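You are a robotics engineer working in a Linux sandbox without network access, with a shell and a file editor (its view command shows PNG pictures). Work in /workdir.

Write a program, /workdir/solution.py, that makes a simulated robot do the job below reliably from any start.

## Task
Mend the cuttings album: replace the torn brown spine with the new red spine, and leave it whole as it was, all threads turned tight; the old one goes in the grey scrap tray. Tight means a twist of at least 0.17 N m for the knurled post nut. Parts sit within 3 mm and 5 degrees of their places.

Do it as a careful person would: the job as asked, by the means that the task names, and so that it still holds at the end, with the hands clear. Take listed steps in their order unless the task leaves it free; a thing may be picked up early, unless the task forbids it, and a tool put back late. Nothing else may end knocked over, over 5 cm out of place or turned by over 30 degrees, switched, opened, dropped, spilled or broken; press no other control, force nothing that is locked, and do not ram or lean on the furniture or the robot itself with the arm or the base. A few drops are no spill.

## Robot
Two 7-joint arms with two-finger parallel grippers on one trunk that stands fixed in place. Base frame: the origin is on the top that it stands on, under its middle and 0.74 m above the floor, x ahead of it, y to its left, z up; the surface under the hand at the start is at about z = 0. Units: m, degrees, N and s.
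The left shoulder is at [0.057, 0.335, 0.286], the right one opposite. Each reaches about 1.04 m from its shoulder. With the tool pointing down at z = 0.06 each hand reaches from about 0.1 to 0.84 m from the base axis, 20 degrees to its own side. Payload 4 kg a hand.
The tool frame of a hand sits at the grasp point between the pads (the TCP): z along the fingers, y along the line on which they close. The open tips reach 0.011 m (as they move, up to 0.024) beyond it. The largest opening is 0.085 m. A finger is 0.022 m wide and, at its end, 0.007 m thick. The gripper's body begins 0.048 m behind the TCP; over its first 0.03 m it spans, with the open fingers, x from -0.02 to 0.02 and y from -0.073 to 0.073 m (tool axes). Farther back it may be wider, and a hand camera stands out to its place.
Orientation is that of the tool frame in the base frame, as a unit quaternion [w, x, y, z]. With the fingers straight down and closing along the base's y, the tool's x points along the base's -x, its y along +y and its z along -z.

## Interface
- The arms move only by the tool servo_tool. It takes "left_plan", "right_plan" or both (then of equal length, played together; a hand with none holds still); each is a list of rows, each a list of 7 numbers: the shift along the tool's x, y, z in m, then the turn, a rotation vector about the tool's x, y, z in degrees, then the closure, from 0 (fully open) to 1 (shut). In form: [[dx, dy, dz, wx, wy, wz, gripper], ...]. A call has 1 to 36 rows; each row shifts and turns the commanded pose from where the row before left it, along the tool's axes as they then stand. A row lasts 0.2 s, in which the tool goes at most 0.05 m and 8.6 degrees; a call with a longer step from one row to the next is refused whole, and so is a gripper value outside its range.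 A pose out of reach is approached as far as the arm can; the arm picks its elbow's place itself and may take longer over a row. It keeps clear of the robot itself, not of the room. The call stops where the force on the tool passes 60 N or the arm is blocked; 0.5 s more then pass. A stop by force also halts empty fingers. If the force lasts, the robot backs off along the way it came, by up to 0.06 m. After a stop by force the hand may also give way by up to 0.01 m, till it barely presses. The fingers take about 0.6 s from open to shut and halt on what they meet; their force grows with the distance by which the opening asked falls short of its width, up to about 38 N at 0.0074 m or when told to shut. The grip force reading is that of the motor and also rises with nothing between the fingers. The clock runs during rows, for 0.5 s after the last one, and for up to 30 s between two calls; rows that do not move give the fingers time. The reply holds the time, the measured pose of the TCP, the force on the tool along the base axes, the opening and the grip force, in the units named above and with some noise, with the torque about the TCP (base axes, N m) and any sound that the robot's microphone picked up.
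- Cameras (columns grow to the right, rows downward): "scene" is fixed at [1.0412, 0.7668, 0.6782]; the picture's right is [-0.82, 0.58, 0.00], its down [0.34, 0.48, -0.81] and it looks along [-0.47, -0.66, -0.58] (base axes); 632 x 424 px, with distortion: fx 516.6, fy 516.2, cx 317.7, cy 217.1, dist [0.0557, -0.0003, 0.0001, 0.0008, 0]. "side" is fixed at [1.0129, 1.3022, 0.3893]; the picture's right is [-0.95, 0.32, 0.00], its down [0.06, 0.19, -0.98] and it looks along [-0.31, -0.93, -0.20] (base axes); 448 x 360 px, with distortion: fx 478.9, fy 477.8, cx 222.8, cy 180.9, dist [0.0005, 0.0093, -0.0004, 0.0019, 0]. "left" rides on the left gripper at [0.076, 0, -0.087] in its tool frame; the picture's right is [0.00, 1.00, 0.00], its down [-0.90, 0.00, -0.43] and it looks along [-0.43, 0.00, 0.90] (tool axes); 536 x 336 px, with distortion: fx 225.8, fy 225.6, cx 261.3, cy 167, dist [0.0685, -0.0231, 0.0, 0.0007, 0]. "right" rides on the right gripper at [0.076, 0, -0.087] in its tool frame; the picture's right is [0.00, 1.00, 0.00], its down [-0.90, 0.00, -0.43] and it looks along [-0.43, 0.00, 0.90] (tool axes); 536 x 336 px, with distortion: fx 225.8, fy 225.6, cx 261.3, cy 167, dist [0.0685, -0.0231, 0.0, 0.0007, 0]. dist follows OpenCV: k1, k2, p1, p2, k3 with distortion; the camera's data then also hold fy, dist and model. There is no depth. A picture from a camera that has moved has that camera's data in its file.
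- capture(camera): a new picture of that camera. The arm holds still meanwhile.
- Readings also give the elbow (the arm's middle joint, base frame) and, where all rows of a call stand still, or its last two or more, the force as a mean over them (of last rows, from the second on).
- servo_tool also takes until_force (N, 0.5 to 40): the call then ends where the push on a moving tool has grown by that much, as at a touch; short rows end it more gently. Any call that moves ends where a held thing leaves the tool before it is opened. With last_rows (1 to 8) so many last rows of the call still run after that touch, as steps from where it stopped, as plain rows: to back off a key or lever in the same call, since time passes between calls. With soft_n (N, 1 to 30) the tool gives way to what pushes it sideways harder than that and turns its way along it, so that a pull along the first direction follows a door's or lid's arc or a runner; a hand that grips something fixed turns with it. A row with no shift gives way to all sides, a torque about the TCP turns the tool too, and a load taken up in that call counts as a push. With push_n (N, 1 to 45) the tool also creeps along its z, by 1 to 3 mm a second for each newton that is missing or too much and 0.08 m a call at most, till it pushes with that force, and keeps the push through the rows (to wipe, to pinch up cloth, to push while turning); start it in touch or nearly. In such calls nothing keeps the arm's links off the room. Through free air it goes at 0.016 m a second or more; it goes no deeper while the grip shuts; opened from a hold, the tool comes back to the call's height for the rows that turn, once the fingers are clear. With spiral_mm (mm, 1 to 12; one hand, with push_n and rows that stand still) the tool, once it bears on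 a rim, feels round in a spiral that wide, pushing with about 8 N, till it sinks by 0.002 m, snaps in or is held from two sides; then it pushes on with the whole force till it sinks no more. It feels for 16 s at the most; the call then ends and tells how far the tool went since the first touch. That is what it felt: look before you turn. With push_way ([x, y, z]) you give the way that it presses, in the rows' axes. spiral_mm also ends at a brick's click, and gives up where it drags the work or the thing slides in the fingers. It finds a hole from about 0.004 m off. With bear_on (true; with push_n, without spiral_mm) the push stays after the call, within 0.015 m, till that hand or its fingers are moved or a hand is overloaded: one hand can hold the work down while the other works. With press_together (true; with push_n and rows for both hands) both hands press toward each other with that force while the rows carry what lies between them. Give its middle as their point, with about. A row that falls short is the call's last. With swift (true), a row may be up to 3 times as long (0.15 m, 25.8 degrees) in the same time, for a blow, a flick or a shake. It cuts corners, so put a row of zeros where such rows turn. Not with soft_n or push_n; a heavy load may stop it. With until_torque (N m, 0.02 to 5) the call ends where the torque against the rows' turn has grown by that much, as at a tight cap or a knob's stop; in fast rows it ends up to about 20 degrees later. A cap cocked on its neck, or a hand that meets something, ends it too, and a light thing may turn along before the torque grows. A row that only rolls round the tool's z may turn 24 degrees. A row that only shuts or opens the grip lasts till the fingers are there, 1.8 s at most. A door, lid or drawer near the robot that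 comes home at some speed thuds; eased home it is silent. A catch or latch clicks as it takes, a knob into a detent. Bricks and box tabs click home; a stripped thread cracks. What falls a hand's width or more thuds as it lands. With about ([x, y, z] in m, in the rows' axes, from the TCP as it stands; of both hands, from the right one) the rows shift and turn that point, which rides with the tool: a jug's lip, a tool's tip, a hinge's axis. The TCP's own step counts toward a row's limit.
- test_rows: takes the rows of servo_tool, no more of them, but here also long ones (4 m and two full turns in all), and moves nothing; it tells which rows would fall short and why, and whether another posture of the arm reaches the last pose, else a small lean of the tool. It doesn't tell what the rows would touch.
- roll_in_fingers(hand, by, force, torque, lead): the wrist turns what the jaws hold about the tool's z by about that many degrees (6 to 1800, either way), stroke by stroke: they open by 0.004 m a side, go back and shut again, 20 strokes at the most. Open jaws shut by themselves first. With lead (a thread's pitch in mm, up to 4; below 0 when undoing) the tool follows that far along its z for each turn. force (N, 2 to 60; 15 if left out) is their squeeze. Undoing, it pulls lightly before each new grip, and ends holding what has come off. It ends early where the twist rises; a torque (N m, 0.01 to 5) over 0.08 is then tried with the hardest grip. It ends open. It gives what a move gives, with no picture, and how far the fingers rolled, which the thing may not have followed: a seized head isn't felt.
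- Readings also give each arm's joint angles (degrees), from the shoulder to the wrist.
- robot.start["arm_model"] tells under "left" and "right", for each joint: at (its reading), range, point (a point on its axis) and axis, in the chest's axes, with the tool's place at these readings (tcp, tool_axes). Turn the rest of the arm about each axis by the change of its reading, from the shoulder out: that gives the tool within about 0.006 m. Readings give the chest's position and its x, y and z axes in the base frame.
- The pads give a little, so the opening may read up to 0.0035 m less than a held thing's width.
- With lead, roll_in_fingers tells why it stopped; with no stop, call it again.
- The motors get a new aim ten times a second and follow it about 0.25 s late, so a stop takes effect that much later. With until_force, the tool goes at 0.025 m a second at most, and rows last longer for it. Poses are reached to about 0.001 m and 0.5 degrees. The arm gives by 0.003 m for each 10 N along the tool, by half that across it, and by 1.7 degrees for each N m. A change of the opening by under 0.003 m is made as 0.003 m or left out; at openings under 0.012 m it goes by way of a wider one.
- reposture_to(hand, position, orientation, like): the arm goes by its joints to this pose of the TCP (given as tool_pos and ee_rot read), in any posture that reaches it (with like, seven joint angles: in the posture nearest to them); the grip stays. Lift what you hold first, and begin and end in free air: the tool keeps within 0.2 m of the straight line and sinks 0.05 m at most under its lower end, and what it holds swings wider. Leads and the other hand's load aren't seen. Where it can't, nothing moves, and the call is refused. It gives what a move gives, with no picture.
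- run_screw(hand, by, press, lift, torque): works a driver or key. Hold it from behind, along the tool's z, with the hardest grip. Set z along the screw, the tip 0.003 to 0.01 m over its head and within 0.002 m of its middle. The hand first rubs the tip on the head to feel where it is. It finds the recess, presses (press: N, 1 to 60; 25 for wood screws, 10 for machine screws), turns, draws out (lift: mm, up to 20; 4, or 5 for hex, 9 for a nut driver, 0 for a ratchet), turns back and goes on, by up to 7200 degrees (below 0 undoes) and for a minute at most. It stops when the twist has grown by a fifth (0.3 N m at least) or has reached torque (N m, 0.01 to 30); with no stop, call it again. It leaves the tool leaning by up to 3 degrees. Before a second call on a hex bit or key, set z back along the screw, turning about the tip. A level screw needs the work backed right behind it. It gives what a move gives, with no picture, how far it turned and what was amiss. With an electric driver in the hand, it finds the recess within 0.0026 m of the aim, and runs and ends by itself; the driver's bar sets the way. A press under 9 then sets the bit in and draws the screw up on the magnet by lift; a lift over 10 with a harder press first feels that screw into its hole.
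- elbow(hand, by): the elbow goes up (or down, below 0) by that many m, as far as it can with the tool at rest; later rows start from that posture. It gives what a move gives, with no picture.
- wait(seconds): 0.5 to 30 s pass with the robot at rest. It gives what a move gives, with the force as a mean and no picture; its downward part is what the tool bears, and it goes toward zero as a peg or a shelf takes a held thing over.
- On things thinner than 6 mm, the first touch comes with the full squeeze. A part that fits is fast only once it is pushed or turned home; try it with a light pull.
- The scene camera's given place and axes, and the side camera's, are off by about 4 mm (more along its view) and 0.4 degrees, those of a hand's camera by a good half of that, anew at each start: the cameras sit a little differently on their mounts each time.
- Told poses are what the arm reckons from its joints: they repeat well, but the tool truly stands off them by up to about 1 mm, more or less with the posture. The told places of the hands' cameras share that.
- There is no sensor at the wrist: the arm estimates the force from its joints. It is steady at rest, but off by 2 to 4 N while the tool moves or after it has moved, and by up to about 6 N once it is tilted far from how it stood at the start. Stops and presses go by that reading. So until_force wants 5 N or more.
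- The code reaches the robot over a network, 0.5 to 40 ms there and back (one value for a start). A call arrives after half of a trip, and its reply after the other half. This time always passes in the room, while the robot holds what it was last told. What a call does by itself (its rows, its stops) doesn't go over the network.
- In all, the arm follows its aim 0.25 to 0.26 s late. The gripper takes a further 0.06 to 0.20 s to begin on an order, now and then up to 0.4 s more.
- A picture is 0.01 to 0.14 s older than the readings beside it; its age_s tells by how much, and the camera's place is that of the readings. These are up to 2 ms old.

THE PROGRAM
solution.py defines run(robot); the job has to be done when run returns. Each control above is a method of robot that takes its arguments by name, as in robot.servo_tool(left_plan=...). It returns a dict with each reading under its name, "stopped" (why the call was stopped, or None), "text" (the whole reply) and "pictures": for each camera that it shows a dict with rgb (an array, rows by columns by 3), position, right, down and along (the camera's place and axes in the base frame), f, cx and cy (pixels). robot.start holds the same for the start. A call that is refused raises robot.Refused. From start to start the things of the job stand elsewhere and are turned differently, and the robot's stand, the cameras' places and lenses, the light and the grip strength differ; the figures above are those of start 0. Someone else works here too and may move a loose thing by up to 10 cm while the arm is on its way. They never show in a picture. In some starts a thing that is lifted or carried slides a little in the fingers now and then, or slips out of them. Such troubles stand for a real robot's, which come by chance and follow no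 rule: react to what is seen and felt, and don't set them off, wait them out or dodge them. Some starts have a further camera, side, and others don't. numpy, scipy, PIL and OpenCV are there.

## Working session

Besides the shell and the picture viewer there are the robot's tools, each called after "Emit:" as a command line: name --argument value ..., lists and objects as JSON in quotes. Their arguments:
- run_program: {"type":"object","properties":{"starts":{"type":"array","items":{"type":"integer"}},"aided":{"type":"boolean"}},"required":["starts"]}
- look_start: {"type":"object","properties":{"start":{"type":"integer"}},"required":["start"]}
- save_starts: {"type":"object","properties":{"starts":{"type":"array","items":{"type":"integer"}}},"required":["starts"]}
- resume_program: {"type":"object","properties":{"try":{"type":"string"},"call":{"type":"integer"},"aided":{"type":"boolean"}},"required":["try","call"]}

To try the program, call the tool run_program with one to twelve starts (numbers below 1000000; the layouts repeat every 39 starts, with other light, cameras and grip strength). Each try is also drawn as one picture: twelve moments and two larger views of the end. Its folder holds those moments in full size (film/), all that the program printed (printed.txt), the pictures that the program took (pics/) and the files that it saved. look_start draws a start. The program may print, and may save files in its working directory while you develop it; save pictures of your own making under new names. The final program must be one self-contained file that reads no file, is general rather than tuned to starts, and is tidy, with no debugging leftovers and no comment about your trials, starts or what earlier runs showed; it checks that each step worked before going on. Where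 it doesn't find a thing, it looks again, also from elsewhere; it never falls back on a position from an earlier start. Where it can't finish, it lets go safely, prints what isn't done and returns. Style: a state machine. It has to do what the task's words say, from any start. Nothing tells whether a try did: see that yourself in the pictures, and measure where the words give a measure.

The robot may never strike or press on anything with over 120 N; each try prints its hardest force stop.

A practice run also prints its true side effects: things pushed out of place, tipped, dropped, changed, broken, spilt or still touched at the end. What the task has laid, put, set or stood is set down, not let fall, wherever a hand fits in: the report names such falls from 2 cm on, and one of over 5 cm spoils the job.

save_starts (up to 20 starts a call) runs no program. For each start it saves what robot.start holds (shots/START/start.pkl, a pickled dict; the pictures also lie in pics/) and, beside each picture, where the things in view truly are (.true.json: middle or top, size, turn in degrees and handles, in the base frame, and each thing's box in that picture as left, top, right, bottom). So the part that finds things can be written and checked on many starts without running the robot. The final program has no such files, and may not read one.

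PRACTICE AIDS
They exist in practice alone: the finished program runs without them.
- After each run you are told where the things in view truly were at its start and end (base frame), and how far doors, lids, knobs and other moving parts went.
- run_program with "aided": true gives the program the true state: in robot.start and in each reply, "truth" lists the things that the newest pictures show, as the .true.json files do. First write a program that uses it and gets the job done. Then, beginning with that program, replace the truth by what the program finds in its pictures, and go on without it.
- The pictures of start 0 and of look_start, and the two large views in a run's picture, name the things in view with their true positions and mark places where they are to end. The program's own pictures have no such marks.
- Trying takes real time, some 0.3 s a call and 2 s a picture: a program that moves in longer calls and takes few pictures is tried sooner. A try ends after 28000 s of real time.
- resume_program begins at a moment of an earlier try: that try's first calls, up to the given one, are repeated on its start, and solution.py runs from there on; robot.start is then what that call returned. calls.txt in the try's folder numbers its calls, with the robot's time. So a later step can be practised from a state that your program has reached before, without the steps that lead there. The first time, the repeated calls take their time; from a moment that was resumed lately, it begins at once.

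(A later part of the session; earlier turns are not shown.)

```bash
cd /workdir && cat src/c_view.py src/d_shape.py src/e_fit.py
```

```text
# ---------------------------------------------------------------- pictures

def ramp(value, zero, one):
    return np.clip((value - zero) / (one - zero), 0, 1)


def tones(rgb):
    """Each pixel's warmth, yellowness and brightness, on logarithmic scales."""
    red, green, blue = np.moveaxis(np.log(cv2.GaussianBlur(rgb, (0, 0), 0.7) + 8), -1, 0)
    return np.array([red - green, green - blue, green])


def wood_tone(rgb):
    """The tones of the table's wood, in a picture that shows plenty of it."""
    warm, yellow, level = all_tones = tones(rgb)
    wood = (warm > 0.06) & (warm < 0.4) & (yellow > 0.1) & (yellow < 0.65) & (level > 4.3) & (rgb[..., 0] < 250)
    if wood.mean() < 0.03:
        return np.array([0.2, 0.33, 5.0])
    wood &= np.abs(warm - np.percentile(warm[wood], 70)) < 0.07  # paper in warm light is less warm than this
    wood &= level >= np.percentile(level[wood], 40)
    return np.median(all_tones[:, wood], 1) - [0.01, 0.02, 0]


def materials(rgb, wood):
    """How well each pixel fits each material, judged against the tones of the table's wood."""
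    warm, yellow, level = tones(rgb) - wood[:, None, None]
    colourless = ramp(warm, -0.03, -0.08) * ramp(warm, -0.34, -0.27)
    glare = ramp(rgb[..., 0], 244, 252)  # with red clipped, only the yellowness tells brass from paper
    maps = {
        "green": ramp(warm, -0.22, -0.32) * ramp(yellow, -0.2, -0.05),
        "pale": np.maximum(colourless * ramp(yellow, 0.2, 0.05) * ramp(level, -1.2, -0.8),
                           glare * ramp(yellow, -0.11, -0.17)),
        "grey": np.maximum(colourless * ramp(yellow, -0.1, -0.2) * ramp(level, 0.0, -0.3), ramp(level, -1.7, -2.1)),
        "brass": np.maximum(ramp(warm - 0.33 * yellow, -0.025, -0.07) * ramp(warm, -0.14, -0.08)
                            * ramp(yellow, -0.1, 0.0) * ramp(level, -1.7, -1.3),
                            glare * ramp(warm, -0.03, -0.08) * ramp(yellow, -0.1, -0.04)),
        "brown": ramp(warm - 0.2 * yellow, 0.04, 0.08) * ramp(warm - yellow, 0.35, 0.2) * ramp(level, -1.9, -1.5),
        "red": ramp(warm - yellow, 0.3, 0.5) * ramp(warm, 0.1, 0.25),
    }
    maps["cover"] = np.maximum(maps["green"], ramp(level, -0.6, -0.9) * ramp(warm, 0.0, -0.08))
    maps["torn"] = np.maximum(maps["brown"], 0.5 * maps["pale"])
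    return {name: value.astype(np.float32) for name, value in maps.items()}


def finger_hulls(opening):
    """Corner points of the two fingers, their links and the palm, in the tool frame."""
    half, tip = opening / 2, tip_reach(opening)
    pad = [(half, tip), (half + 0.008, tip), (half, tip - 0.04), (half + 0.012, tip - 0.04)]
    link = [(half, tip - 0.038), (half + 0.013, tip - 0.034), (half + 0.036, tip - 0.05), (0.07, -0.065),
            (min(half, 0.024), -0.065)]
    palm = list(itertools.product((0, 0.03), (-0.056, -0.065)))
    return [[(x, side * y, z) for y, z in outline for x in (-width, width)]
            for outline, width in ((pad, 0.0115), (link, 0.015), (palm, 0.02)) for side in (1, -1)]


class View:
    """One picture with its camera; mount corrects the camera's told place, and wood its colour cast."""

    def __init__(self, picture, mount=np.eye(4), wood=None):
        self.rgb = np.asarray(picture["rgb"], np.float32)
        axes = np.c_[picture["right"], picture["down"], picture["along"]]
        self.told, self.mount = frame(picture["position"], turn(turn_of(axes))), mount
        self.focal = np.array([picture["f"], picture.get("fy", picture["f"])])
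        self.centre = np.array([picture["cx"], picture["cy"]]) - 0.5
        self.dist = np.asarray(picture.get("dist", np.zeros(5)), float)
        self.size = np.array(self.rgb.shape[1::-1])
        self.hidden = np.zeros(self.rgb.shape[:2], np.uint8)
        self.wood = wood_tone(self.rgb) if wood is None else wood
        self.materials = materials(self.rgb, self.wood)

    @property
    def pose(self):
        return self.told @ self.mount

    def hide(self, pose, hulls):
        for hull in hulls:
            outline = cv2.convexHull(self.project(apply(pose, hull)).round().astype(np.int32))
            cv2.fillConvexPoly(self.hidden, outline, 1)
            cv2.polylines(self.hidden, [outline], True, 1, 5)
        return self

    def project(self, points):
        """Pixels of base-frame points; those behind the camera land far outside."""
        local = apply(inverse(self.pose), points)
        depth = np.maximum(local[..., 2], 1e-3)
        x, y = local[..., 0] / depth, local[..., 1] / depth
        r2 = np.minimum(x * x + y * y, 2.5)
        k1, k2, p1, p2, k3 = self.dist
        scale = 1 + r2 * (k1 + r2 * (k2 + r2 * k3))
        bent = np.stack([x * scale + 2 * p1 * x * y + p2 * (r2 + 2 * x * x),
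                         y * scale + 2 * p2 * x * y + p1 * (r2 + 2 * y * y)], -1)
        return np.where(local[..., 2:] > 0.005, bent * self.focal + self.centre, -1e4)

    def shows(self, pixels, border=2):
        inside = np.all((pixels >= border) & (pixels <= self.size - 1 - border), -1)
        column, row = np.moveaxis(np.clip(pixels, 0, self.size - 1).round().astype(int), -1, 0)
        return inside & (self.hidden[row, column] == 0)

    def sample(self, pixels, material=None):
        """Colours, or the fit to a material, at a two-dimensional array of pixels."""
        grid = np.clip(pixels, -10, 2000).astype(np.float32)
        return cv2.remap(self.materials[material] if material else self.rgb, grid[..., 0], grid[..., 1],
                         cv2.INTER_LINEAR, borderMode=cv2.BORDER_REPLICATE)


# ---------------------------------------------------------------- shapes

POST_X, POST_TOP, COVER_TOP = 0.075, 0.060, 0.032


class Hold(typing.NamedTuple):
    """What the fingers take of a part that lies one way up.

    top is the middle of its top, with z upwards; height is how high the whole part then stands.
    """

    top: np.ndarray
    width: float
    depth: float
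    height: float

    def span(self, roll):
        """The opening at which fingers meet the part if they stand so many degrees out of square to it."""
        return (self.width + 0.004 * np.sin(np.radians(roll))) / np.cos(np.radians(roll))

    def grasp(self, flip=0, lean=0, along=0.0, roll=0.0):
        """The tool's pose in the part's frame, the finger tips' lowest corner just short of the full depth."""
        span, depth = self.span(roll), self.depth - 0.001 - np.sin(np.radians([abs(lean), roll])) @ [0.011, 0.006]
        return (self.top @ shift(y=self.width / 2) @ spin(X, roll) @ shift(0, -span / 2, -depth) @ spin(Z, flip)
                @ shift(along) @ spin(Y, lean) @ shift(z=tip_reach(span)) @ FINGERS_DOWN)


class Shape:
    """Points on the edges of a thing, and the boxes that it fills, in its own frame.

    x runs along the spine and y towards the album's fore-edge. The origin of a part is on its top face
    between the holes; that of the album and the tray is on the table. blur is how many pixels an edge may be off.
    """

    def __init__(self, material, length, width, middle=0.0, thickness=0.0, height=None, blur=1):
        self.material, self.length, self.width, self.middle = material, length, width, middle
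        self.thickness, self.height, self.blur = thickness, height or thickness, blur
        self.centre = np.array([0, middle, -self.height / 2])
        self.holds = [Hold(shift(y=middle), width, thickness, self.height)]
        self.points, self.tangents, self.outward = (np.zeros((0, 3)) for _ in range(3))
        self.faces, self.inside, self.kinds, self.boxes = np.zeros((0, 2, 3)), np.zeros(0, "U8"), np.zeros(0, "U8"), []

    def add(self, points, tangents, outward, faces=(0, 0), material=None, kind="side"):
        """Edge points. With two faces an edge counts on the outline only, without them wherever it shows."""
        def each(value):
            return np.broadcast_to(value, np.shape(points))
        self.points = np.r_[self.points, points]
        self.tangents = np.r_[self.tangents, each(tangents)]
        self.outward = np.r_[self.outward, each(outward)]
        self.faces = np.r_[self.faces, np.stack([each(face) for face in faces], 1)]
        self.inside = np.r_[self.inside, [material or self.material] * len(points)]
        self.kinds = np.r_[self.kinds, [kind] * len(points)]
        return self

    def line(self, a, b, outward, spacing=0.003, **options):
        a, b = np.array(a, float), np.array(b, float)
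        count = int(np.ceil(np.linalg.norm(b - a) / spacing))
        return self.add(a + np.outer((np.arange(count) + 0.5) / count, b - a), unit(b - a), outward, **options)

    def prism(self, section, length):
        """The outline of a (y, z) section, given counter-clockwise, drawn out along x."""
        section = np.c_[np.zeros(len(section)), section]
        for before, corner, after in zip(np.roll(section, 1, 0), section, np.roll(section, -1, 0)):
            first, second = unit(np.cross(corner - before, X)), unit(np.cross(after - corner, X))
            if np.cross(first, second)[0] > 0:
                self.line(corner - X * length / 2, corner + X * length / 2, first + second, faces=(first, second))
            for end in (X, -X):
                self.line(corner + end * length / 2, after + end * length / 2, second + end, 0.002,
                          faces=(second, end), kind="across")
        return self

    def slab(self, length, y, z):
        self.boxes.append(((-length / 2, y[0], z[0]), (length / 2, y[1], z[1])))
        return self.prism([(y[0], z[0]), (y[1], z[0]), (y[1], z[1]), (y[0], z[1])], length)

    def ring(self, centre, radius, count, face=None):
        """The rim of a face, or without one the rim of a hole."""
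        angles = np.linspace(0, 2 * np.pi, count, endpoint=False)
        radial = np.c_[np.cos(angles), np.sin(angles), np.zeros(count)]
        points, tangents = centre + radius * radial, np.cross(Z, radial)
        if face is None:
            return self.add(points, tangents, -radial, kind="hole")
        return self.add(points, tangents, radial + face, faces=(radial, face))

    def post_holes(self):
        for x, z in itertools.product((POST_X, -POST_X), (0, -self.thickness)):
            self.ring(np.array([x, 0, z]), 0.0036, 20)
        return self

    def patch(self, x, y, z, material):
        for end, sign in zip((0, 1), (-1, 1)):
            self.line((x[0], y[end], z), (x[1], y[end], z), sign * Y, 0.002, material=material)
            self.line((x[end], y[0], z), (x[end], y[1], z), sign * X, 0.002, material=material, kind="across")
        return self


def flat_part(material, length, width, thickness):
    shape = Shape(material, length, width, 0, thickness).slab(length, (-width / 2, width / 2), (-thickness, 0))
    shape.holds += [Hold(shift(0, side * width / 2, -thickness / 2) @ spin(X, -90 * side), thickness, width / 2, width)
                    for side in (1, -1)]  # on an edge
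    return shape.post_holes()


def spine_part(material):
    shape = Shape(material, 0.24, 0.044, -0.002, 0.008, 0.034).post_holes()
    shape.prism([(-0.024, -0.034), (-0.020, -0.034), (-0.020, -0.008), (0.020, -0.008), (0.020, 0), (-0.024, 0)], 0.24)
    shape.boxes = [((-0.12, -0.024, -0.008), (0.12, 0.020, 0)), ((-0.12, -0.024, -0.034), (0.12, -0.020, 0))]
    shape.holds += [Hold(shift(0, -0.022, -0.034) @ spin(X, 180), 0.004, 0.024, 0.034),  # on its back
                    Hold(shift(0, 0.020, -0.004) @ spin(X, -90), 0.008, 0.024, 0.044),  # on its wall
                    Hold(shift(0, -0.024, -0.017) @ spin(X, 90), 0.034, 0.012, 0.044)]  # with its wall on top
    if material == "red":
        for x, side in itertools.product((0.053, -0.053), (1, -1)):
            shape.line((x + side * 0.0013, -0.021, 0), (x + side * 0.0013, 0.017, 0), -side * X, 0.002, kind="across")
    return shape


def album_block():
    """Two boards with the leaves between them, and the label."""
    shape = Shape("cover", 0.24, 0.13, 0.086).patch((-0.0503, 0.0503), (0.0607, 0.1112), COVER_TOP, "pale")
    for board in ((0.001, 0.003), (0.029, 0.0312)):
        shape.slab(0.2397, (-0.019, 0.1508), board)
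    shape.boxes.append(((-0.118, -0.019, 0), (0.118, 0.149, 0.03)))
    return shape


ALBUM = album_block()
TRAY = Shape("grey", 0.29, 0.095, blur=3).slab(0.287, (-0.046, 0.046), (0.003, 0.03))
NUT = Shape("brass", 0.025, 0.025, 0, 0.01).ring(-0.0013 * Z, 0.0121, 48, Z).ring(-0.0092 * Z, 0.0121, 48, -Z)
NUT.ring(0, 0.0034, 20).boxes.append(((-0.011, -0.011, -0.01), (0.011, 0.011, 0)))
BAR = flat_part("brass", 0.21, 0.018, 0.008)
STRIP = flat_part("pale", 0.22, 0.026, 0.006)
BROWN_SPINE, RED_SPINE = spine_part("torn"), spine_part("red")


# ---------------------------------------------------------------- measuring

def behind(points, eye, shape, pose):
    """Which points the boxes of a shape hide from the eye."""
    start, ends = apply(inverse(pose), eye), apply(inverse(pose), points)
    hidden = np.zeros(len(points), bool)
    for low, high in shape.boxes:
        cuts = (np.array([low, high])[:, None] + [[[2e-4]], [[-2e-4]]] - start) / (ends - start + 1e-12)
        enter, leave = cuts.min(0).max(1), cuts.max(0).min(1)
        hidden |= (enter < leave) & (enter < 1) & (leave > 0)
    return hidden


class Trace:
    """The edges of a shape that a view should show, and how strongly it shows one beside each."""

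    def __init__(self, view, shape, pose, reach, others=()):
        eye, rotation = view.pose[:3, 3], pose[:3, :3]
        points = apply(pose, shape.points)
        facing = np.einsum("nfk,nk->nf", shape.faces @ rotation.T, eye - points)
        keep = (facing.prod(1) <= 0) & view.shows(view.project(points), 4)
        for other, where in [(shape, pose), *others]:
            keep[keep] = ~behind(points[keep], eye, other, where)
        self.points, self.kinds = points[keep], shape.kinds[keep]
        self.pixels = view.project(self.points)
        slopes = np.stack([view.project(self.points + 1e-4 * axis) - self.pixels for axis in np.eye(3)], -1) / 1e-4
        along, out = (np.einsum("nik,nk->ni", slopes, way[keep] @ rotation.T)
                      for way in (shape.tangents, shape.outward))
        self.normals = unit(along[:, ::-1] * [1, -1] + 1e-9)
        self.normals *= np.where((self.normals * out).sum(1) < 0, -1, 1)[:, None]
        self.gradient = np.einsum("ni,nik->nk", self.normals, slopes)
        self.offsets = np.arange(-2 * reach, 2 * reach + 1) / 2
        self.strength = self.profile(view, shape.inside[keep]) if keep.any() else np.zeros((0, len(self.offsets)))

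    def profile(self, view, inside):
        steps = np.arange(2 * self.offsets[0] - 4, 2 * self.offsets[-1] + 5) / 2
        grid = self.pixels[:, None] + steps[:, None] * self.normals[:, None]
        aside = (self.normals[:, ::-1] * [1, -1])[:, None]
        colour = sum(view.sample(grid + side * aside) for side in (-1, 0, 1)) / 3
        inner, outer = colour[:, 2:-6], colour[:, 6:-2]
        self.contrast = np.linalg.norm(outer - inner, axis=-1)
        fit = np.zeros(grid.shape[:2])
        for material in set(inside):
            fit[inside == material] = view.sample(grid[inside == material], material)
        relative = self.contrast / (0.5 * np.linalg.norm(outer + inner, axis=-1) + 60)
        gate = (0.1 + 0.9 * fit[:, :-8]) * (1 - 0.5 * fit[:, 8:]) * view.shows(grid[:, 4:-4])
        return np.tanh(relative / 0.2) * gate

    def nearest(self):
        """Offset in pixels and strength of the likeliest edge beside each point."""
        left, middle, right = self.contrast[:, :-2], self.contrast[:, 1:-1], self.contrast[:, 2:]
        score = self.strength[:, 1:-1] * (middle >= left) * (middle > right)
        best = np.argmax(score * np.exp(-(self.offsets[1:-1] / self.offsets[-1]) ** 2), 1)
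        left, middle, right, score = (value[np.arange(len(best)), best] for value in (left, middle, right, score))
        fraction = 0.25 * (right - left) / np.maximum(2 * middle - left - right, 1e-6)
        return self.offsets[best + 1] + np.clip(fraction, -0.25, 0.25), score


def support(views, shape, pose, others=()):
    """The share of the shape's edges that the views bear out; sides, cross edges and holes count alike."""
    traces = [Trace(view, shape, pose, shape.blur, others) for view in views]
    found = np.concatenate([ramp(trace.strength[:, 1:-1].max(1), 0.1, 0.4) for trace in traces])
    kinds = np.concatenate([trace.kinds for trace in traces])
    groups = [found[kinds == kind] for kind in set(shape.kinds)]
    weights = [min(1.0, len(group) / 15) for group in groups]
    return sum(weight * group.mean() for weight, group in zip(weights, groups) if weight) / max(sum(weights), 1.5)


def nudge(change):
    return frame(change[:3], turn(np.degrees(change[3:6])))


def in_radians(spread):
    return np.r_[spread[:3], np.radians(spread[3:])]


def fit_edges(views, shape, guess, spread, reaches, others=(), mount_spread=None):
    """The pose near a guess at which the shape's edges lie on those in the views.

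    spread is the doubt about the guess: m along, then degrees about, the shape's axes.
    With mount_spread the views' common camera mount is corrected too.
    """
    doubt = np.r_[in_radians(spread), in_radians(mount_spread or [0] * 6)]
    state, pose, mount = np.zeros(12), guess, views[0].mount
    for reach in reaches:
        rows, misses, weights = [], [], []
        for view in views:
            trace = Trace(view, shape, pose, reach, others)
            if len(trace.points):
                blocks = []
                for body, sign in ((pose, 1), (view.pose, -1)):
                    push = sign * trace.gradient @ body[:3, :3]
                    blocks += [push, np.cross(apply(inverse(body), trace.points), push)]
                miss, weight = trace.nearest()
                rows.append(np.hstack(blocks) * doubt)
                misses.append(miss)
                weights.append(weight)
        if not rows:
            break
        rows, misses, weights = np.vstack(rows), np.concatenate(misses), np.concatenate(weights)
        step = np.zeros(12)
        for scale in np.geomspace(reach, max(0.5, reach / 6), 6):
            weight = weights / (1 + ((misses - rows @ step) / scale) ** 2) ** 2 / max(1.0, scale) ** 2 / 2
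            step = np.linalg.solve((rows.T * weight) @ rows + np.eye(12), (rows.T * weight) @ misses - state)
        state += step
        pose = guess @ nudge(state[:6] * doubt[:6])
        if mount_spread:
            for view in views:
                view.mount = mount @ nudge(state[6:] * doubt[6:])
    return pose


def measure(views, shape, guess, spread, slide=0.0, others=(), reach=12):
    """Fit a shape near a guess, trying places up to slide along its length; returns the pose and its score."""
    pose = fit_edges(views, shape, guess, spread, [reach, reach * 2 // 3, 4], others)
    if slide:
        places = [pose @ shift(x) for x in sorted(np.arange(-slide, slide + 1e-6, 0.001), key=abs)]
        pose = max(places, key=lambda place: support(views, shape, place, others))
    pose = fit_edges(views, shape, pose, spread, [4, 3, 2, 2], others)
    return pose, support(views, shape, pose, others)


def patches(views, shape, material, height, middle, radius, count, quorum=1):
    """Level poses, best first, at which the shape's footprint stands out in its colour.

    A place counts in full only if quorum views show it.
    """
    cell = np.clip(max(shape.width / 14, radius / 150), 0.001, 0.005)
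    half = int((radius + shape.length / 2) / cell) + 8
    steps = np.arange(-half, half + 1) * cell
    ground = np.stack([*np.meshgrid(middle[0] + steps, middle[1] + steps), np.full((len(steps),) * 2, height)], -1)
    evidence = np.zeros((len(steps), len(steps), 2), np.float32)
    for view in views:
        pixels = view.project(ground)
        shown = view.shows(pixels)
        evidence += np.dstack([shown * view.sample(pixels, material), shown])
    evidence /= np.maximum(evidence[..., 1:], (quorum, 1))
    inner = (np.array([shape.length, shape.width]) / cell).astype(int) | 1
    outer = inner + 2 * max(3, int(min(0.4 * shape.width, 0.03) / cell))
    beyond = np.hypot(*np.meshgrid(steps, steps)) > radius
    found = []
    for yaw in np.arange(0, 180, 3.0) if shape.length > shape.width else [0.0]:
        turned = cv2.warpAffine(evidence, cv2.getRotationMatrix2D((half, half), yaw, 1), evidence.shape[:2])
        within, whole = (cv2.boxFilter(turned, -1, tuple(size.tolist()), normalize=False) for size in (inner, outer))
        around = whole - within
        score = (within[..., 0] / np.maximum(within[..., 1], 0.8 * inner.prod())
                 - 0.7 * around[..., 0] / np.maximum(around[..., 1], 0.3 * (outer.prod() - inner.prod())))
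        score[beyond] = -1
        for _ in range(count):
            row, column = np.unravel_index(score.argmax(), score.shape)
            pose = shift(*middle[:2], height) @ spin(Z, yaw) @ shift(steps[column], steps[row])
            found.append((score[row, column], pose))
            cv2.rectangle(score, (column, row) - inner // 2, (column, row) + inner // 2, -1, -1)
    best = []
    for score, pose in sorted(found, key=lambda entry: -entry[0]):
        if score > 0.15 / quorum and len(best) < count and all(
                np.any(np.abs(apply(inverse(other), pose[:3, 3])[:2]) > np.array([shape.length, shape.width]) * 0.6)
                for other in best):
            best.append(pose)
    return best
```

```bash
cd /workdir && cat dev/overlay.py && cat dev/ed.py dev/mk.sh && ls runs | tail -30 && cat dev/drop.py dev/slide.py
```

```text
# ================================================================ dev overlay
import pickle, time, traceback
_LOG = open('log.txt', 'w'); _REC = []; _J = [None]; _N = [0]
def _ps(P):
    e = Rotation.from_matrix(P[:3, :3]).as_euler('ZYX', degrees=True); return '%.1f %.1f %.1f y%.1f p%.1f r%.1f' % (*(P[:3, 3] * 1e3), *e)
def _log(*a):
    t = _J[0].cell.readings['clock'] if _J[0] else 0
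    _LOG.write('%6.1f #%d ' % (t, _N[0]) + ' '.join(str(x) for x in a) + '\n'); _LOG.flush()
def _wrap(cls, name, before=None, after=None):
    f = getattr(cls, name)
    def g(self, *a, **k):
        if before: before(self, *a, **k)
        r = f(self, *a, **k)
        if after: after(r, self, *a, **k)
        return r
    setattr(cls, name, g)
_MOV = open('moves.txt', 'w'); _AIM = [None]
def _aimed(self, poses, **o): _AIM[0] = poses[-1]
_wrap(Arm, 'play', before=_aimed)
def _called(r, self, name, **k):
    _N[0] += 1
    if name != 'capture':
        a = self.arms['right' in (k.get('hand') or '') or 'right_plan' in k]
        _MOV.write('%d %.1f %s %s n%d | %s | e %s | J %s el %s F %s w%.1f %s\n' % (_N[0], r['clock'], name[:5], a.side[0], len(k.get(a.side + '_plan', [])), _ps(a.pose @ FINGERS_DOWN), _ps(inverse(_AIM[0]) @ a.pose) if name == 'servo_tool' else '', np.round(a.reading('joint angles')).astype(int), np.round(a.reading('elbow'), 2), a.reading('contact_force'), a.opening * 1e3, [l for l in r['text'].split('\n') if not l.startswith(('left_', 'right_', 'chest', 'clock')) or 'short' in l])); _MOV.flush()
    if name == 'roll_in_fingers' or r.get('stopped'):
        s = k.get('hand') or ('left' if 'left_plan' in k else 'right')
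        _log('  ', name[:5], s[0], r.get('fingers rolled', ''), (r.get('stopped') or '')[:70], 'z%.1f w%.1f' % (r[s + '_tool_pos'][2] * 1e3, r[s + '_grip_width'] * 1e3), 'F', r[s + '_contact_force'], 'J3,7 %.0f %.0f' % (r[s + '_joint angles'][2], r[s + '_joint angles'][6]))
    for l in r.get('text', '').split('\n'):
        if 'sound' in l.lower() or 'heard' in l.lower(): _log('   SOUND', l[:120])
    if r.get('truth') and name == 'capture': _REC.append(('truth', _N[0], r['truth']))
_wrap(Cell, 'call', after=_called)
def _looked(v, self):
    v.n = _N[0]; _REC.append(('view', v.n, dict(side=self.side, told=v.told.copy(), mount=v.mount.copy(), tool=self.pose, opening=self.opening, focal=v.focal, centre=v.centre, dist=v.dist)))
_wrap(Arm, 'look', after=_looked)
_NAMES = {id(globals()[k]): k for k in ('ALBUM', 'TRAY', 'NUT', 'BAR', 'STRIP', 'BROWN_SPINE', 'RED_SPINE')}
def _fitted(r, self, thing, views, guess, spread, slide=0.0, reach=12):
    _REC.append(('fit', _N[0], dict(shape=_NAMES[id(thing.shape)], views=[getattr(v, 'n', None) for v in views], mount=views[0].mount.copy(), guess=guess, spread=thing.spread(*spread), slide=slide, reach=reach, others=[(_NAMES[id(o.shape)], guess @ o.local if o.carrier is thing else o.pose) for o in self.others(thing)], pose=r[0], score=r[1])))
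    _log('   fit%d' % (len(_REC) - 1), thing.name.split()[0 if 'spine' in thing.name else -1], thing.where, '%.2f' % r[1], 'd', _ps(inverse(guess) @ r[0]))
_wrap(Eyes, 'fit', after=_fitted)
_wrap(Eyes, 'identify', after=lambda r, s, t, v, p: _log('  identify', t.name, r, t.where, _ps(t.pose), 'cpu%.0f' % time.process_time()))
_wrap(Eyes, 'track_held', after=lambda r, s, p, v: _log('  held', p.name, r, _ps(FINGERS_DOWN @ p.local), 'w%.1f' % (s.arm.opening * 1e3)))
_wrap(Eyes, 'calibrate', after=lambda r, s, a: _log('  calibrated', a.side, _ps(a.mount), '| album', _ps(s.album.pose)))
_wrap(Hands, 'plan', after=lambda r, s, p, g, t: _log('  plan', p.name, r[0].side, r[1]))
_wrap(Hands, 'lower', after=lambda r, s, place, slack: _log('  lowered', r, _ps(inverse(place) @ s.arm.load.pose)))
_wrap(Hands, 'release', before=lambda s, pose, c, w, *a: _log('  release', s.arm.load.name, w))
_wrap(Hands, 'stand_up', before=lambda s: _log('  TURN_OVER', _ps(s.source)))
_wrap(Hands, 'take_standing', after=lambda r, s, p: _log('  turned', s.arm.side))
_wrap(Hands, 'approach', after=lambda r, s, p, *a: _log('  around', p.name, _ps(inverse(p.pose) @ s.arm.pose @ inverse(r))))
def _dump():
    pickle.dump(_REC, open('rec.pkl', 'wb'))
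for _s in State:
    if _s is not State.DONE: _wrap(Job, _s.name.lower(), before=lambda s, _s=_s: (_log(_s.name), _dump()))
_print = print
def print(*a):
    _log('PRINT', *a); _print('%.0f' % _J[0].cell.readings['clock'], *a)
def run(robot):
    _J[0] = job = Job(robot)
    try: job.run()
    except Exception: _log(traceback.format_exc()); _print(traceback.format_exc()[-600:])
    _log('END'); _dump()
def sub(f,a,b,n=1):
    f='/workdir/src/'+{'a':'a_geom','b':'b_arm','c':'c_view','d':'d_shape','e':'e_fit','f':'f_things','g':'g_hands','h':'h_job'}[f]+'.py' if len(f)==1 else f
    s=open(f).read(); assert s.count(a)==n,(f,a,s.count(a)); open(f,'w').write(s.replace(a,b))
#!/bin/sh
cd /workdir; cat src/*.py dev/overlay.py $1 > solution.py; python3 -m py_compile solution.py && cp -r src bak/src_$(date +%d_%H%M%S); wc -l solution.py
030_start192
030_start199
030_start209
030_start210
030_start211
030_start212
030_start213
030_start214
030_start215
030_start216
030_start217
030_start218
031_start199
032_start199
033_start199
034_start199
035_start192
036_start192
037_start219
037_start220
037_start221
037_start222
037_start223
037_start224
037_start225
037_start226
037_start227
037_start228
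037_start229
037_start230


# ================================================================ dev: practise recovery by letting parts go at random
_RNG = [None]; _MODE = [None]; _DROPS = collections.Counter()
def _lifting(self, part, grasp):
    if _RNG[0] is None: _RNG[0] = np.random.default_rng(int(abs(self.album.pose[:3].sum()) * 1e7))
    r = _RNG[0]; _MODE[0] = None
    if sum(_DROPS.values()) < 7 and _DROPS[part] < 2 and r.random() < (0.6 if part.shape.height > 0.02 else 0.42):
        _MODE[0] = r.choice(['hoist', 'carry', 'end'], p=[.1, .78, .12])
_wrap(Hands, 'lift', before=_lifting)
_play = Arm.play
def _dropping(self, poses, **o):
    r, m = _RNG[0], _MODE[0]
    if self.load and m and len(poses) > 2:
        way = poses[-1][:3, 3] - self.pose[:3, 3]; k = None
        if m == 'hoist' and o and way[2] > 0: k = r.integers(len(poses) // 2, len(poses))
        if m == 'carry' and not o and np.hypot(*way[:2]) > 0.015 and r.random() < 0.6: k = r.integers(1, len(poses))
        if m != 'hoist' and o and way[2] < 0 and self.load.shape is not NUT: k = 1
        if k is not None:
            _MODE[0] = None; part, asked = self.load, self.asked; _DROPS[part] += 1
            _play(self, list(poses[:k]), **o)
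            _log('  DROP', part.name, m, 'in album frame', _ps(inverse(_J[0].eyes.album.pose) @ part.pose))
            self.load = None; self.asked = self.opening + 0.007; _play(self, [self.pose]); _play(self, [self.pose])
            self.asked = asked; self.load = part; _play(self, [self.pose])
            return _play(self, list(poses[k:]), **o)
    return _play(self, poses, **o)
Arm.play = _dropping


# ================================================================ dev: practise with parts that sit lower in the fingers than the program thinks
_RNG = [None]
_seize = Hands.seize
def _sliding(self, part, grasp):
    if _RNG[0] is None: _RNG[0] = np.random.default_rng(int(abs(self.album.pose[:3].sum()) * 1e7))
    r, s = _RNG[0], 0.0
    if not part.standing and not part.overturned and part.roll < 1 and not (part.shape is NUT and part.where == 'seat') and r.random() < (0.9 if part.shape is NUT else 0.5):
        s = r.uniform(0.002, part.hold.depth - 0.0035); before = self.arm.pose
        self.arm.settle(shift(z=s) @ self.arm.pose); s = self.arm.pose[2, 3] - before[2, 3]
    _seize(self, part, grasp)
    if s:
        part.put(shift(z=s) @ part.pose, self.arm); part.seized = part.local; _log('  SLIDE', part.name, '%.1f' % (s * 1e3))
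Hands.seize = _sliding
```

```bash
cd /workdir && grep -a -n "" runs/037_start230/log.txt | sed -n '/FIT_BAR\|fit_bar/,$p' | cut -c1-220 | head -90
```

```text
140: 738.1 #342 FIT_BAR
141: 738.1 #342   plan clamp bar left (0, 0, 0)
142: 740.2 #345    fit127 album loose 1.00 d -0.2 0.2 -0.3 y0.0 p0.0 r0.0
143: 740.2 #345    fit128 bar park 0.99 d -0.1 -0.0 -0.1 y0.1 p0.0 r0.0
144: 748.2 #352   around clamp bar 0.0 -0.5 0.7 y-0.0 p-0.2 r0.2
145: 754.8 #356    fit130 bar hand 1.00 d 0.1 0.1 0.2 y-0.0 p0.6 r-0.4
146: 754.8 #356   held clamp bar True 0.1 0.1 -17.9 y-0.0 p0.6 r-0.4 w18.0
147: 759.8 #363    fit132 bar hand 0.95 d -0.4 0.1 -1.3 y-0.1 p-0.9 r-0.1
148: 759.8 #363   held clamp bar True -0.4 0.1 -19.3 y-0.2 p-0.3 r-0.5 w18.0
149: 759.8 #363    fit133 album loose 1.00 d 0.3 0.0 -0.2 y-0.1 p0.0 r0.0
150: 766.2 #368    servo l  stopped in row 13 (left hand): the force on the tool changed by as muc z71.9 w18.0 F [0.5, -1.2, -1.4] J3,7 -17 44
151: 766.2 #368   lowered True 0.3 -0.7 -1.4 y0.1 p-0.4 r0.1
152: 766.2 #368   release clamp bar seat
153: 768.5 #371    fit135 album loose 1.00 d -0.2 0.0 -0.2 y0.0 p0.0 r0.0
154: 768.5 #371    fit136 bar seat 0.93 d 0.1 -0.2 -0.2 y-0.0 p0.0 r0.0
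155: 768.5 #371 DO_UP_NUTS
156: 768.5 #371   plan post nut left (90, 0, 0)
157: 773.6 #376    fit138 album loose 1.00 d -0.0 -0.3 -0.1 y-0.0 p0.0 r0.0
158: 773.6 #376    fit139 nut park 0.92 d 0.2 0.0 0.0 y0.0 p0.0 r0.0
159: 781.6 #383   around post nut 0.2 -0.4 -0.4 y-0.1 p-0.1 r0.2
160: 788.4 #387    fit141 nut hand 0.75 d -0.3 -0.2 -0.1 y0.0 p0.0 r0.0
161: 788.4 #387    fit142 nut hand 0.71 d -0.2 1.2 0.9 y0.0 p0.0 r0.0
162: 788.4 #387    fit143 nut hand 0.07 d -0.1 0.2 0.1 y0.0 p0.0 r0.0
163: 788.4 #387   held post nut True 0.2 0.3 -14.8 y-90.0 p0.0 r0.0 w24.0
164: 794.1 #394    fit145 nut hand 1.00 d -0.1 -0.1 -0.0 y0.0 p0.0 r0.0
165: 794.1 #394   held post nut True 0.3 0.1 -14.7 y-90.0 p0.0 r0.0 w24.0
166: 794.1 #394    fit146 album loose 1.00 d 0.0 -0.1 -0.2 y-0.0 p0.0 r0.0
167: 798.7 #399    servo l  stopped in row 5 (left hand): the force on the tool changed by as much z83.6 w24.0 F [1.2, 0.8, -4.4] J3,7 4 -24
168: 821.5 #400    roll_ l 230.0 the grip shut on nothing z87.1 w0.0 F [0.8, -2.0, 1.2] J3,7 -9 16
169: 821.5 #400 PRINT Trouble while turning the post nuts tight: there is no nut between the fingers.
170: 821.5 #400 RECOVER
171: 834.8 #412    fit149 album loose 1.00 d 0.2 0.2 0.1 y0.2 p0.0 r0.0
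172: 834.8 #412   identify album True loose 502.2 3.8 0.0 y88.3 p0.0 r0.0 cpu9
173: 845.2 #422    fit152 nut lost 0.42 d 0.1 0.7 -1.9 y-0.0 p-0.0 r0.1
174: 845.2 #422    fit153 nut lost 0.30 d 7.2 -2.5 1.0 y0.0 p-0.1 r-0.1
175: 845.2 #422    fit154 nut lost 0.00 d -0.0 -2.3 -0.3 y-0.0 p-0.0 r0.0
176: 845.2 #422    fit155 nut lost 0.99 d 1.0 -0.2 -1.1 y0.0 p0.4 r0.2
177: 845.2 #422   identify post nut True loose 551.1 76.2 8.9 y88.3 p0.4 r0.2 cpu9
178: 845.2 #422 DO_UP_NUTS
179: 845.2 #422   plan post nut left (90, 0, 0)
180: 850.4 #427    fit157 nut loose 0.99 d -0.3 0.7 0.0 y0.0 p0.1 r-0.0
181: 861.1 #434   around post nut -0.0 -1.1 1.2 y-0.0 p0.1 r-0.2
182: 871.3 #439    fit159 nut hand 0.92 d -0.1 -0.6 -0.4 y0.0 p0.0 r0.0
183: 871.3 #439   held post nut True 0.5 0.1 -16.8 y-90.0 p0.0 r0.0 w24.8
184: 875.8 #446    fit161 nut hand 1.00 d -0.1 -0.5 -0.3 y0.0 p0.0 r0.0
185: 875.8 #446   held post nut True 0.6 0.1 -16.6 y-90.0 p0.0 r0.0 w24.8
186: 875.8 #446    fit162 album loose 0.99 d 0.3 0.4 -0.1 y0.2 p0.0 r0.0
187: 880.4 #451    servo l  stopped in row 6 (left hand): the force on the tool changed by as much z84.5 w24.8 F [0.8, 0.3, 0.7] J3,7 3 -26
188: 901.8 #452    roll_ l 300.0  z83.4 w37.6 F [1.3, -0.9, 0.5] J3,7 -29 72
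189: 965.6 #457    roll_ l 830.0  z81.0 w37.2 F [1.2, -0.9, 1.3] J3,7 -54 164
190:1045.6 #462    roll_ l 759.0 the twist at the wrist rose to the torque asked for z78.9 w37.2 F [2.2, -0.2, -0.7] J3,7 -11 17
191:1048.1 #465    fit164 album loose 0.99 d -0.2 -0.0 -0.4 y-0.2 p0.0 r0.0
192:1048.1 #465    fit165 nut tight 0.77 d -1.0 -0.0 -0.0 y0.0 p0.0 r0.0
193:1048.1 #465    fit166 nut tight 0.56 d -1.8 0.3 -0.0 y0.0 p0.0 r0.0
194:1048.1 #465    fit167 nut tight 0.77 d 4.0 -0.0 0.0 y0.0 p0.0 r0.0
195:1048.1 #465    fit168 nut tight 0.64 d 2.3 -3.6 -0.0 y0.0 p0.0 r0.0
196:1048.1 #465    fit169 nut tight 0.77 d -1.0 4.9 0.0 y0.0 p0.0 r0.0
197:1048.1 #465   plan post nut left (75, 0, 0)
198:1053.0 #470    fit171 album loose 1.00 d -0.4 -0.2 0.3 y-0.0 p0.0 r0.0
199:1053.0 #470    fit172 nut park 0.86 d 0.8 -0.5 0.0 y0.0 p0.0 r0.0
200:1061.2 #477   around post nut 0.1 -1.0 0.1 y-0.1 p0.3 r0.0
201:1067.9 #481    fit174 nut hand 0.74 d 0.0 -0.3 -0.1 y0.0 p0.0 r0.0
202:1067.9 #481    fit175 nut hand 0.72 d 0.4 1.0 0.8 y0.0 p0.0 r0.0
203:1067.9 #481    fit176 nut hand 0.06 d -0.1 0.2 0.1 y0.0 p0.0 r0.0
204:1067.9 #481   held post nut True 0.7 -0.1 -15.4 y-75.0 p0.0 r0.0 w24.0
205:1073.0 #488    fit178 nut hand 0.96 d 0.1 -0.2 -0.1 y0.0 p0.0 r0.0
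206:1073.0 #488   held post nut True 0.7 -0.2 -15.4 y-75.0 p0.0 r0.0 w24.0
207:1073.0 #488    fit179 album loose 0.99 d 0.2 -0.2 0.1 y0.2 p0.0 r0.0
208:1075.8 #493    fit181 nut hand 0.97 d 0.1 -0.2 -0.1 y0.0 p0.0 r0.0
209:1075.8 #493   held post nut True 0.8 -0.2 -15.4 y-75.0 p0.0 r0.0 w24.0
210:1075.8 #493    fit182 album loose 0.98 d -0.1 -0.1 0.2 y-0.0 p0.0 r0.0
211:1078.7 #498    fit184 nut hand 0.96 d 0.2 -0.2 -0.2 y0.0 p0.0 r0.0
212:1078.7 #498   held post nut True 0.8 -0.2 -15.4 y-75.0 p0.0 r0.0 w24.0
213:1078.7 #498    fit185 album loose 0.98 d 0.1 0.2 0.2 y-0.0 p0.0 r0.0
214:1083.0 #505    fit187 nut hand 0.96 d 0.1 -0.2 -0.1 y0.0 p0.0 r0.0
215:1083.0 #505   held post nut True 0.8 -0.2 -15.3 y-75.0 p0.0 r0.0 w24.0
216:1083.0 #505    fit188 album loose 0.98 d 0.0 -0.0 0.3 y-0.0 p0.0 r0.0
217:1087.5 #510    servo l  stopped in row 5 (left hand): the force on the tool changed by as much z84.3 w24.0 F [-0.4, -0.3, 1.9] J3,7 -2 -26
218:1108.5 #511    roll_ l 300.0  z83.5 w36.0 F [1.6, -1.0, -0.3] J3,7 -29 77
219:1172.1 #516    roll_ l 810.0  z80.5 w36.4 F [1.2, -0.7, 0.2] J3,7 -48 158
220:1252.3 #521    roll_ l 810.0 the twist at the wrist rose to the torque asked for z79.7 w36.4 F [1.1, -0.8, -0.4] J3,7 -14 31
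221:1254.7 #524    fit190 album loose 0.91 d -0.5 0.6 -0.3 y-0.3 p0.0 r0.0
222:1254.7 #524    fit191 nut tight 0.77 d -1.0 0.1 0.0 y0.0 p0.0 r0.0
223:1254.7 #524    fit192 nut tight 0.65 d -2.0 0.4 -0.0 y0.0 p0.0 r0.0
224:1254.7 #524    fit193 nut tight 0.77 d 3.9 0.1 0.1 y0.0 p0.0 r0.0
225:1254.7 #524    fit194 nut tight 0.77 d -1.0 -4.9 0.0 y0.0 p0.0 r0.0
226:1254.7 #524    fit195 nut tight 0.77 d -1.0 5.1 0.0 y0.0 p0.0 r0.0
227:1254.7 #524 INSPECT
228:1263.9 #533    fit198 album loose 1.00 d -0.1 -0.0 -0.0 y-0.1 p0.0 r0.0
229:1263.9 #533   identify album True loose 501.6 3.2 0.0 y87.9 p0.0 r0.0 cpu10
```

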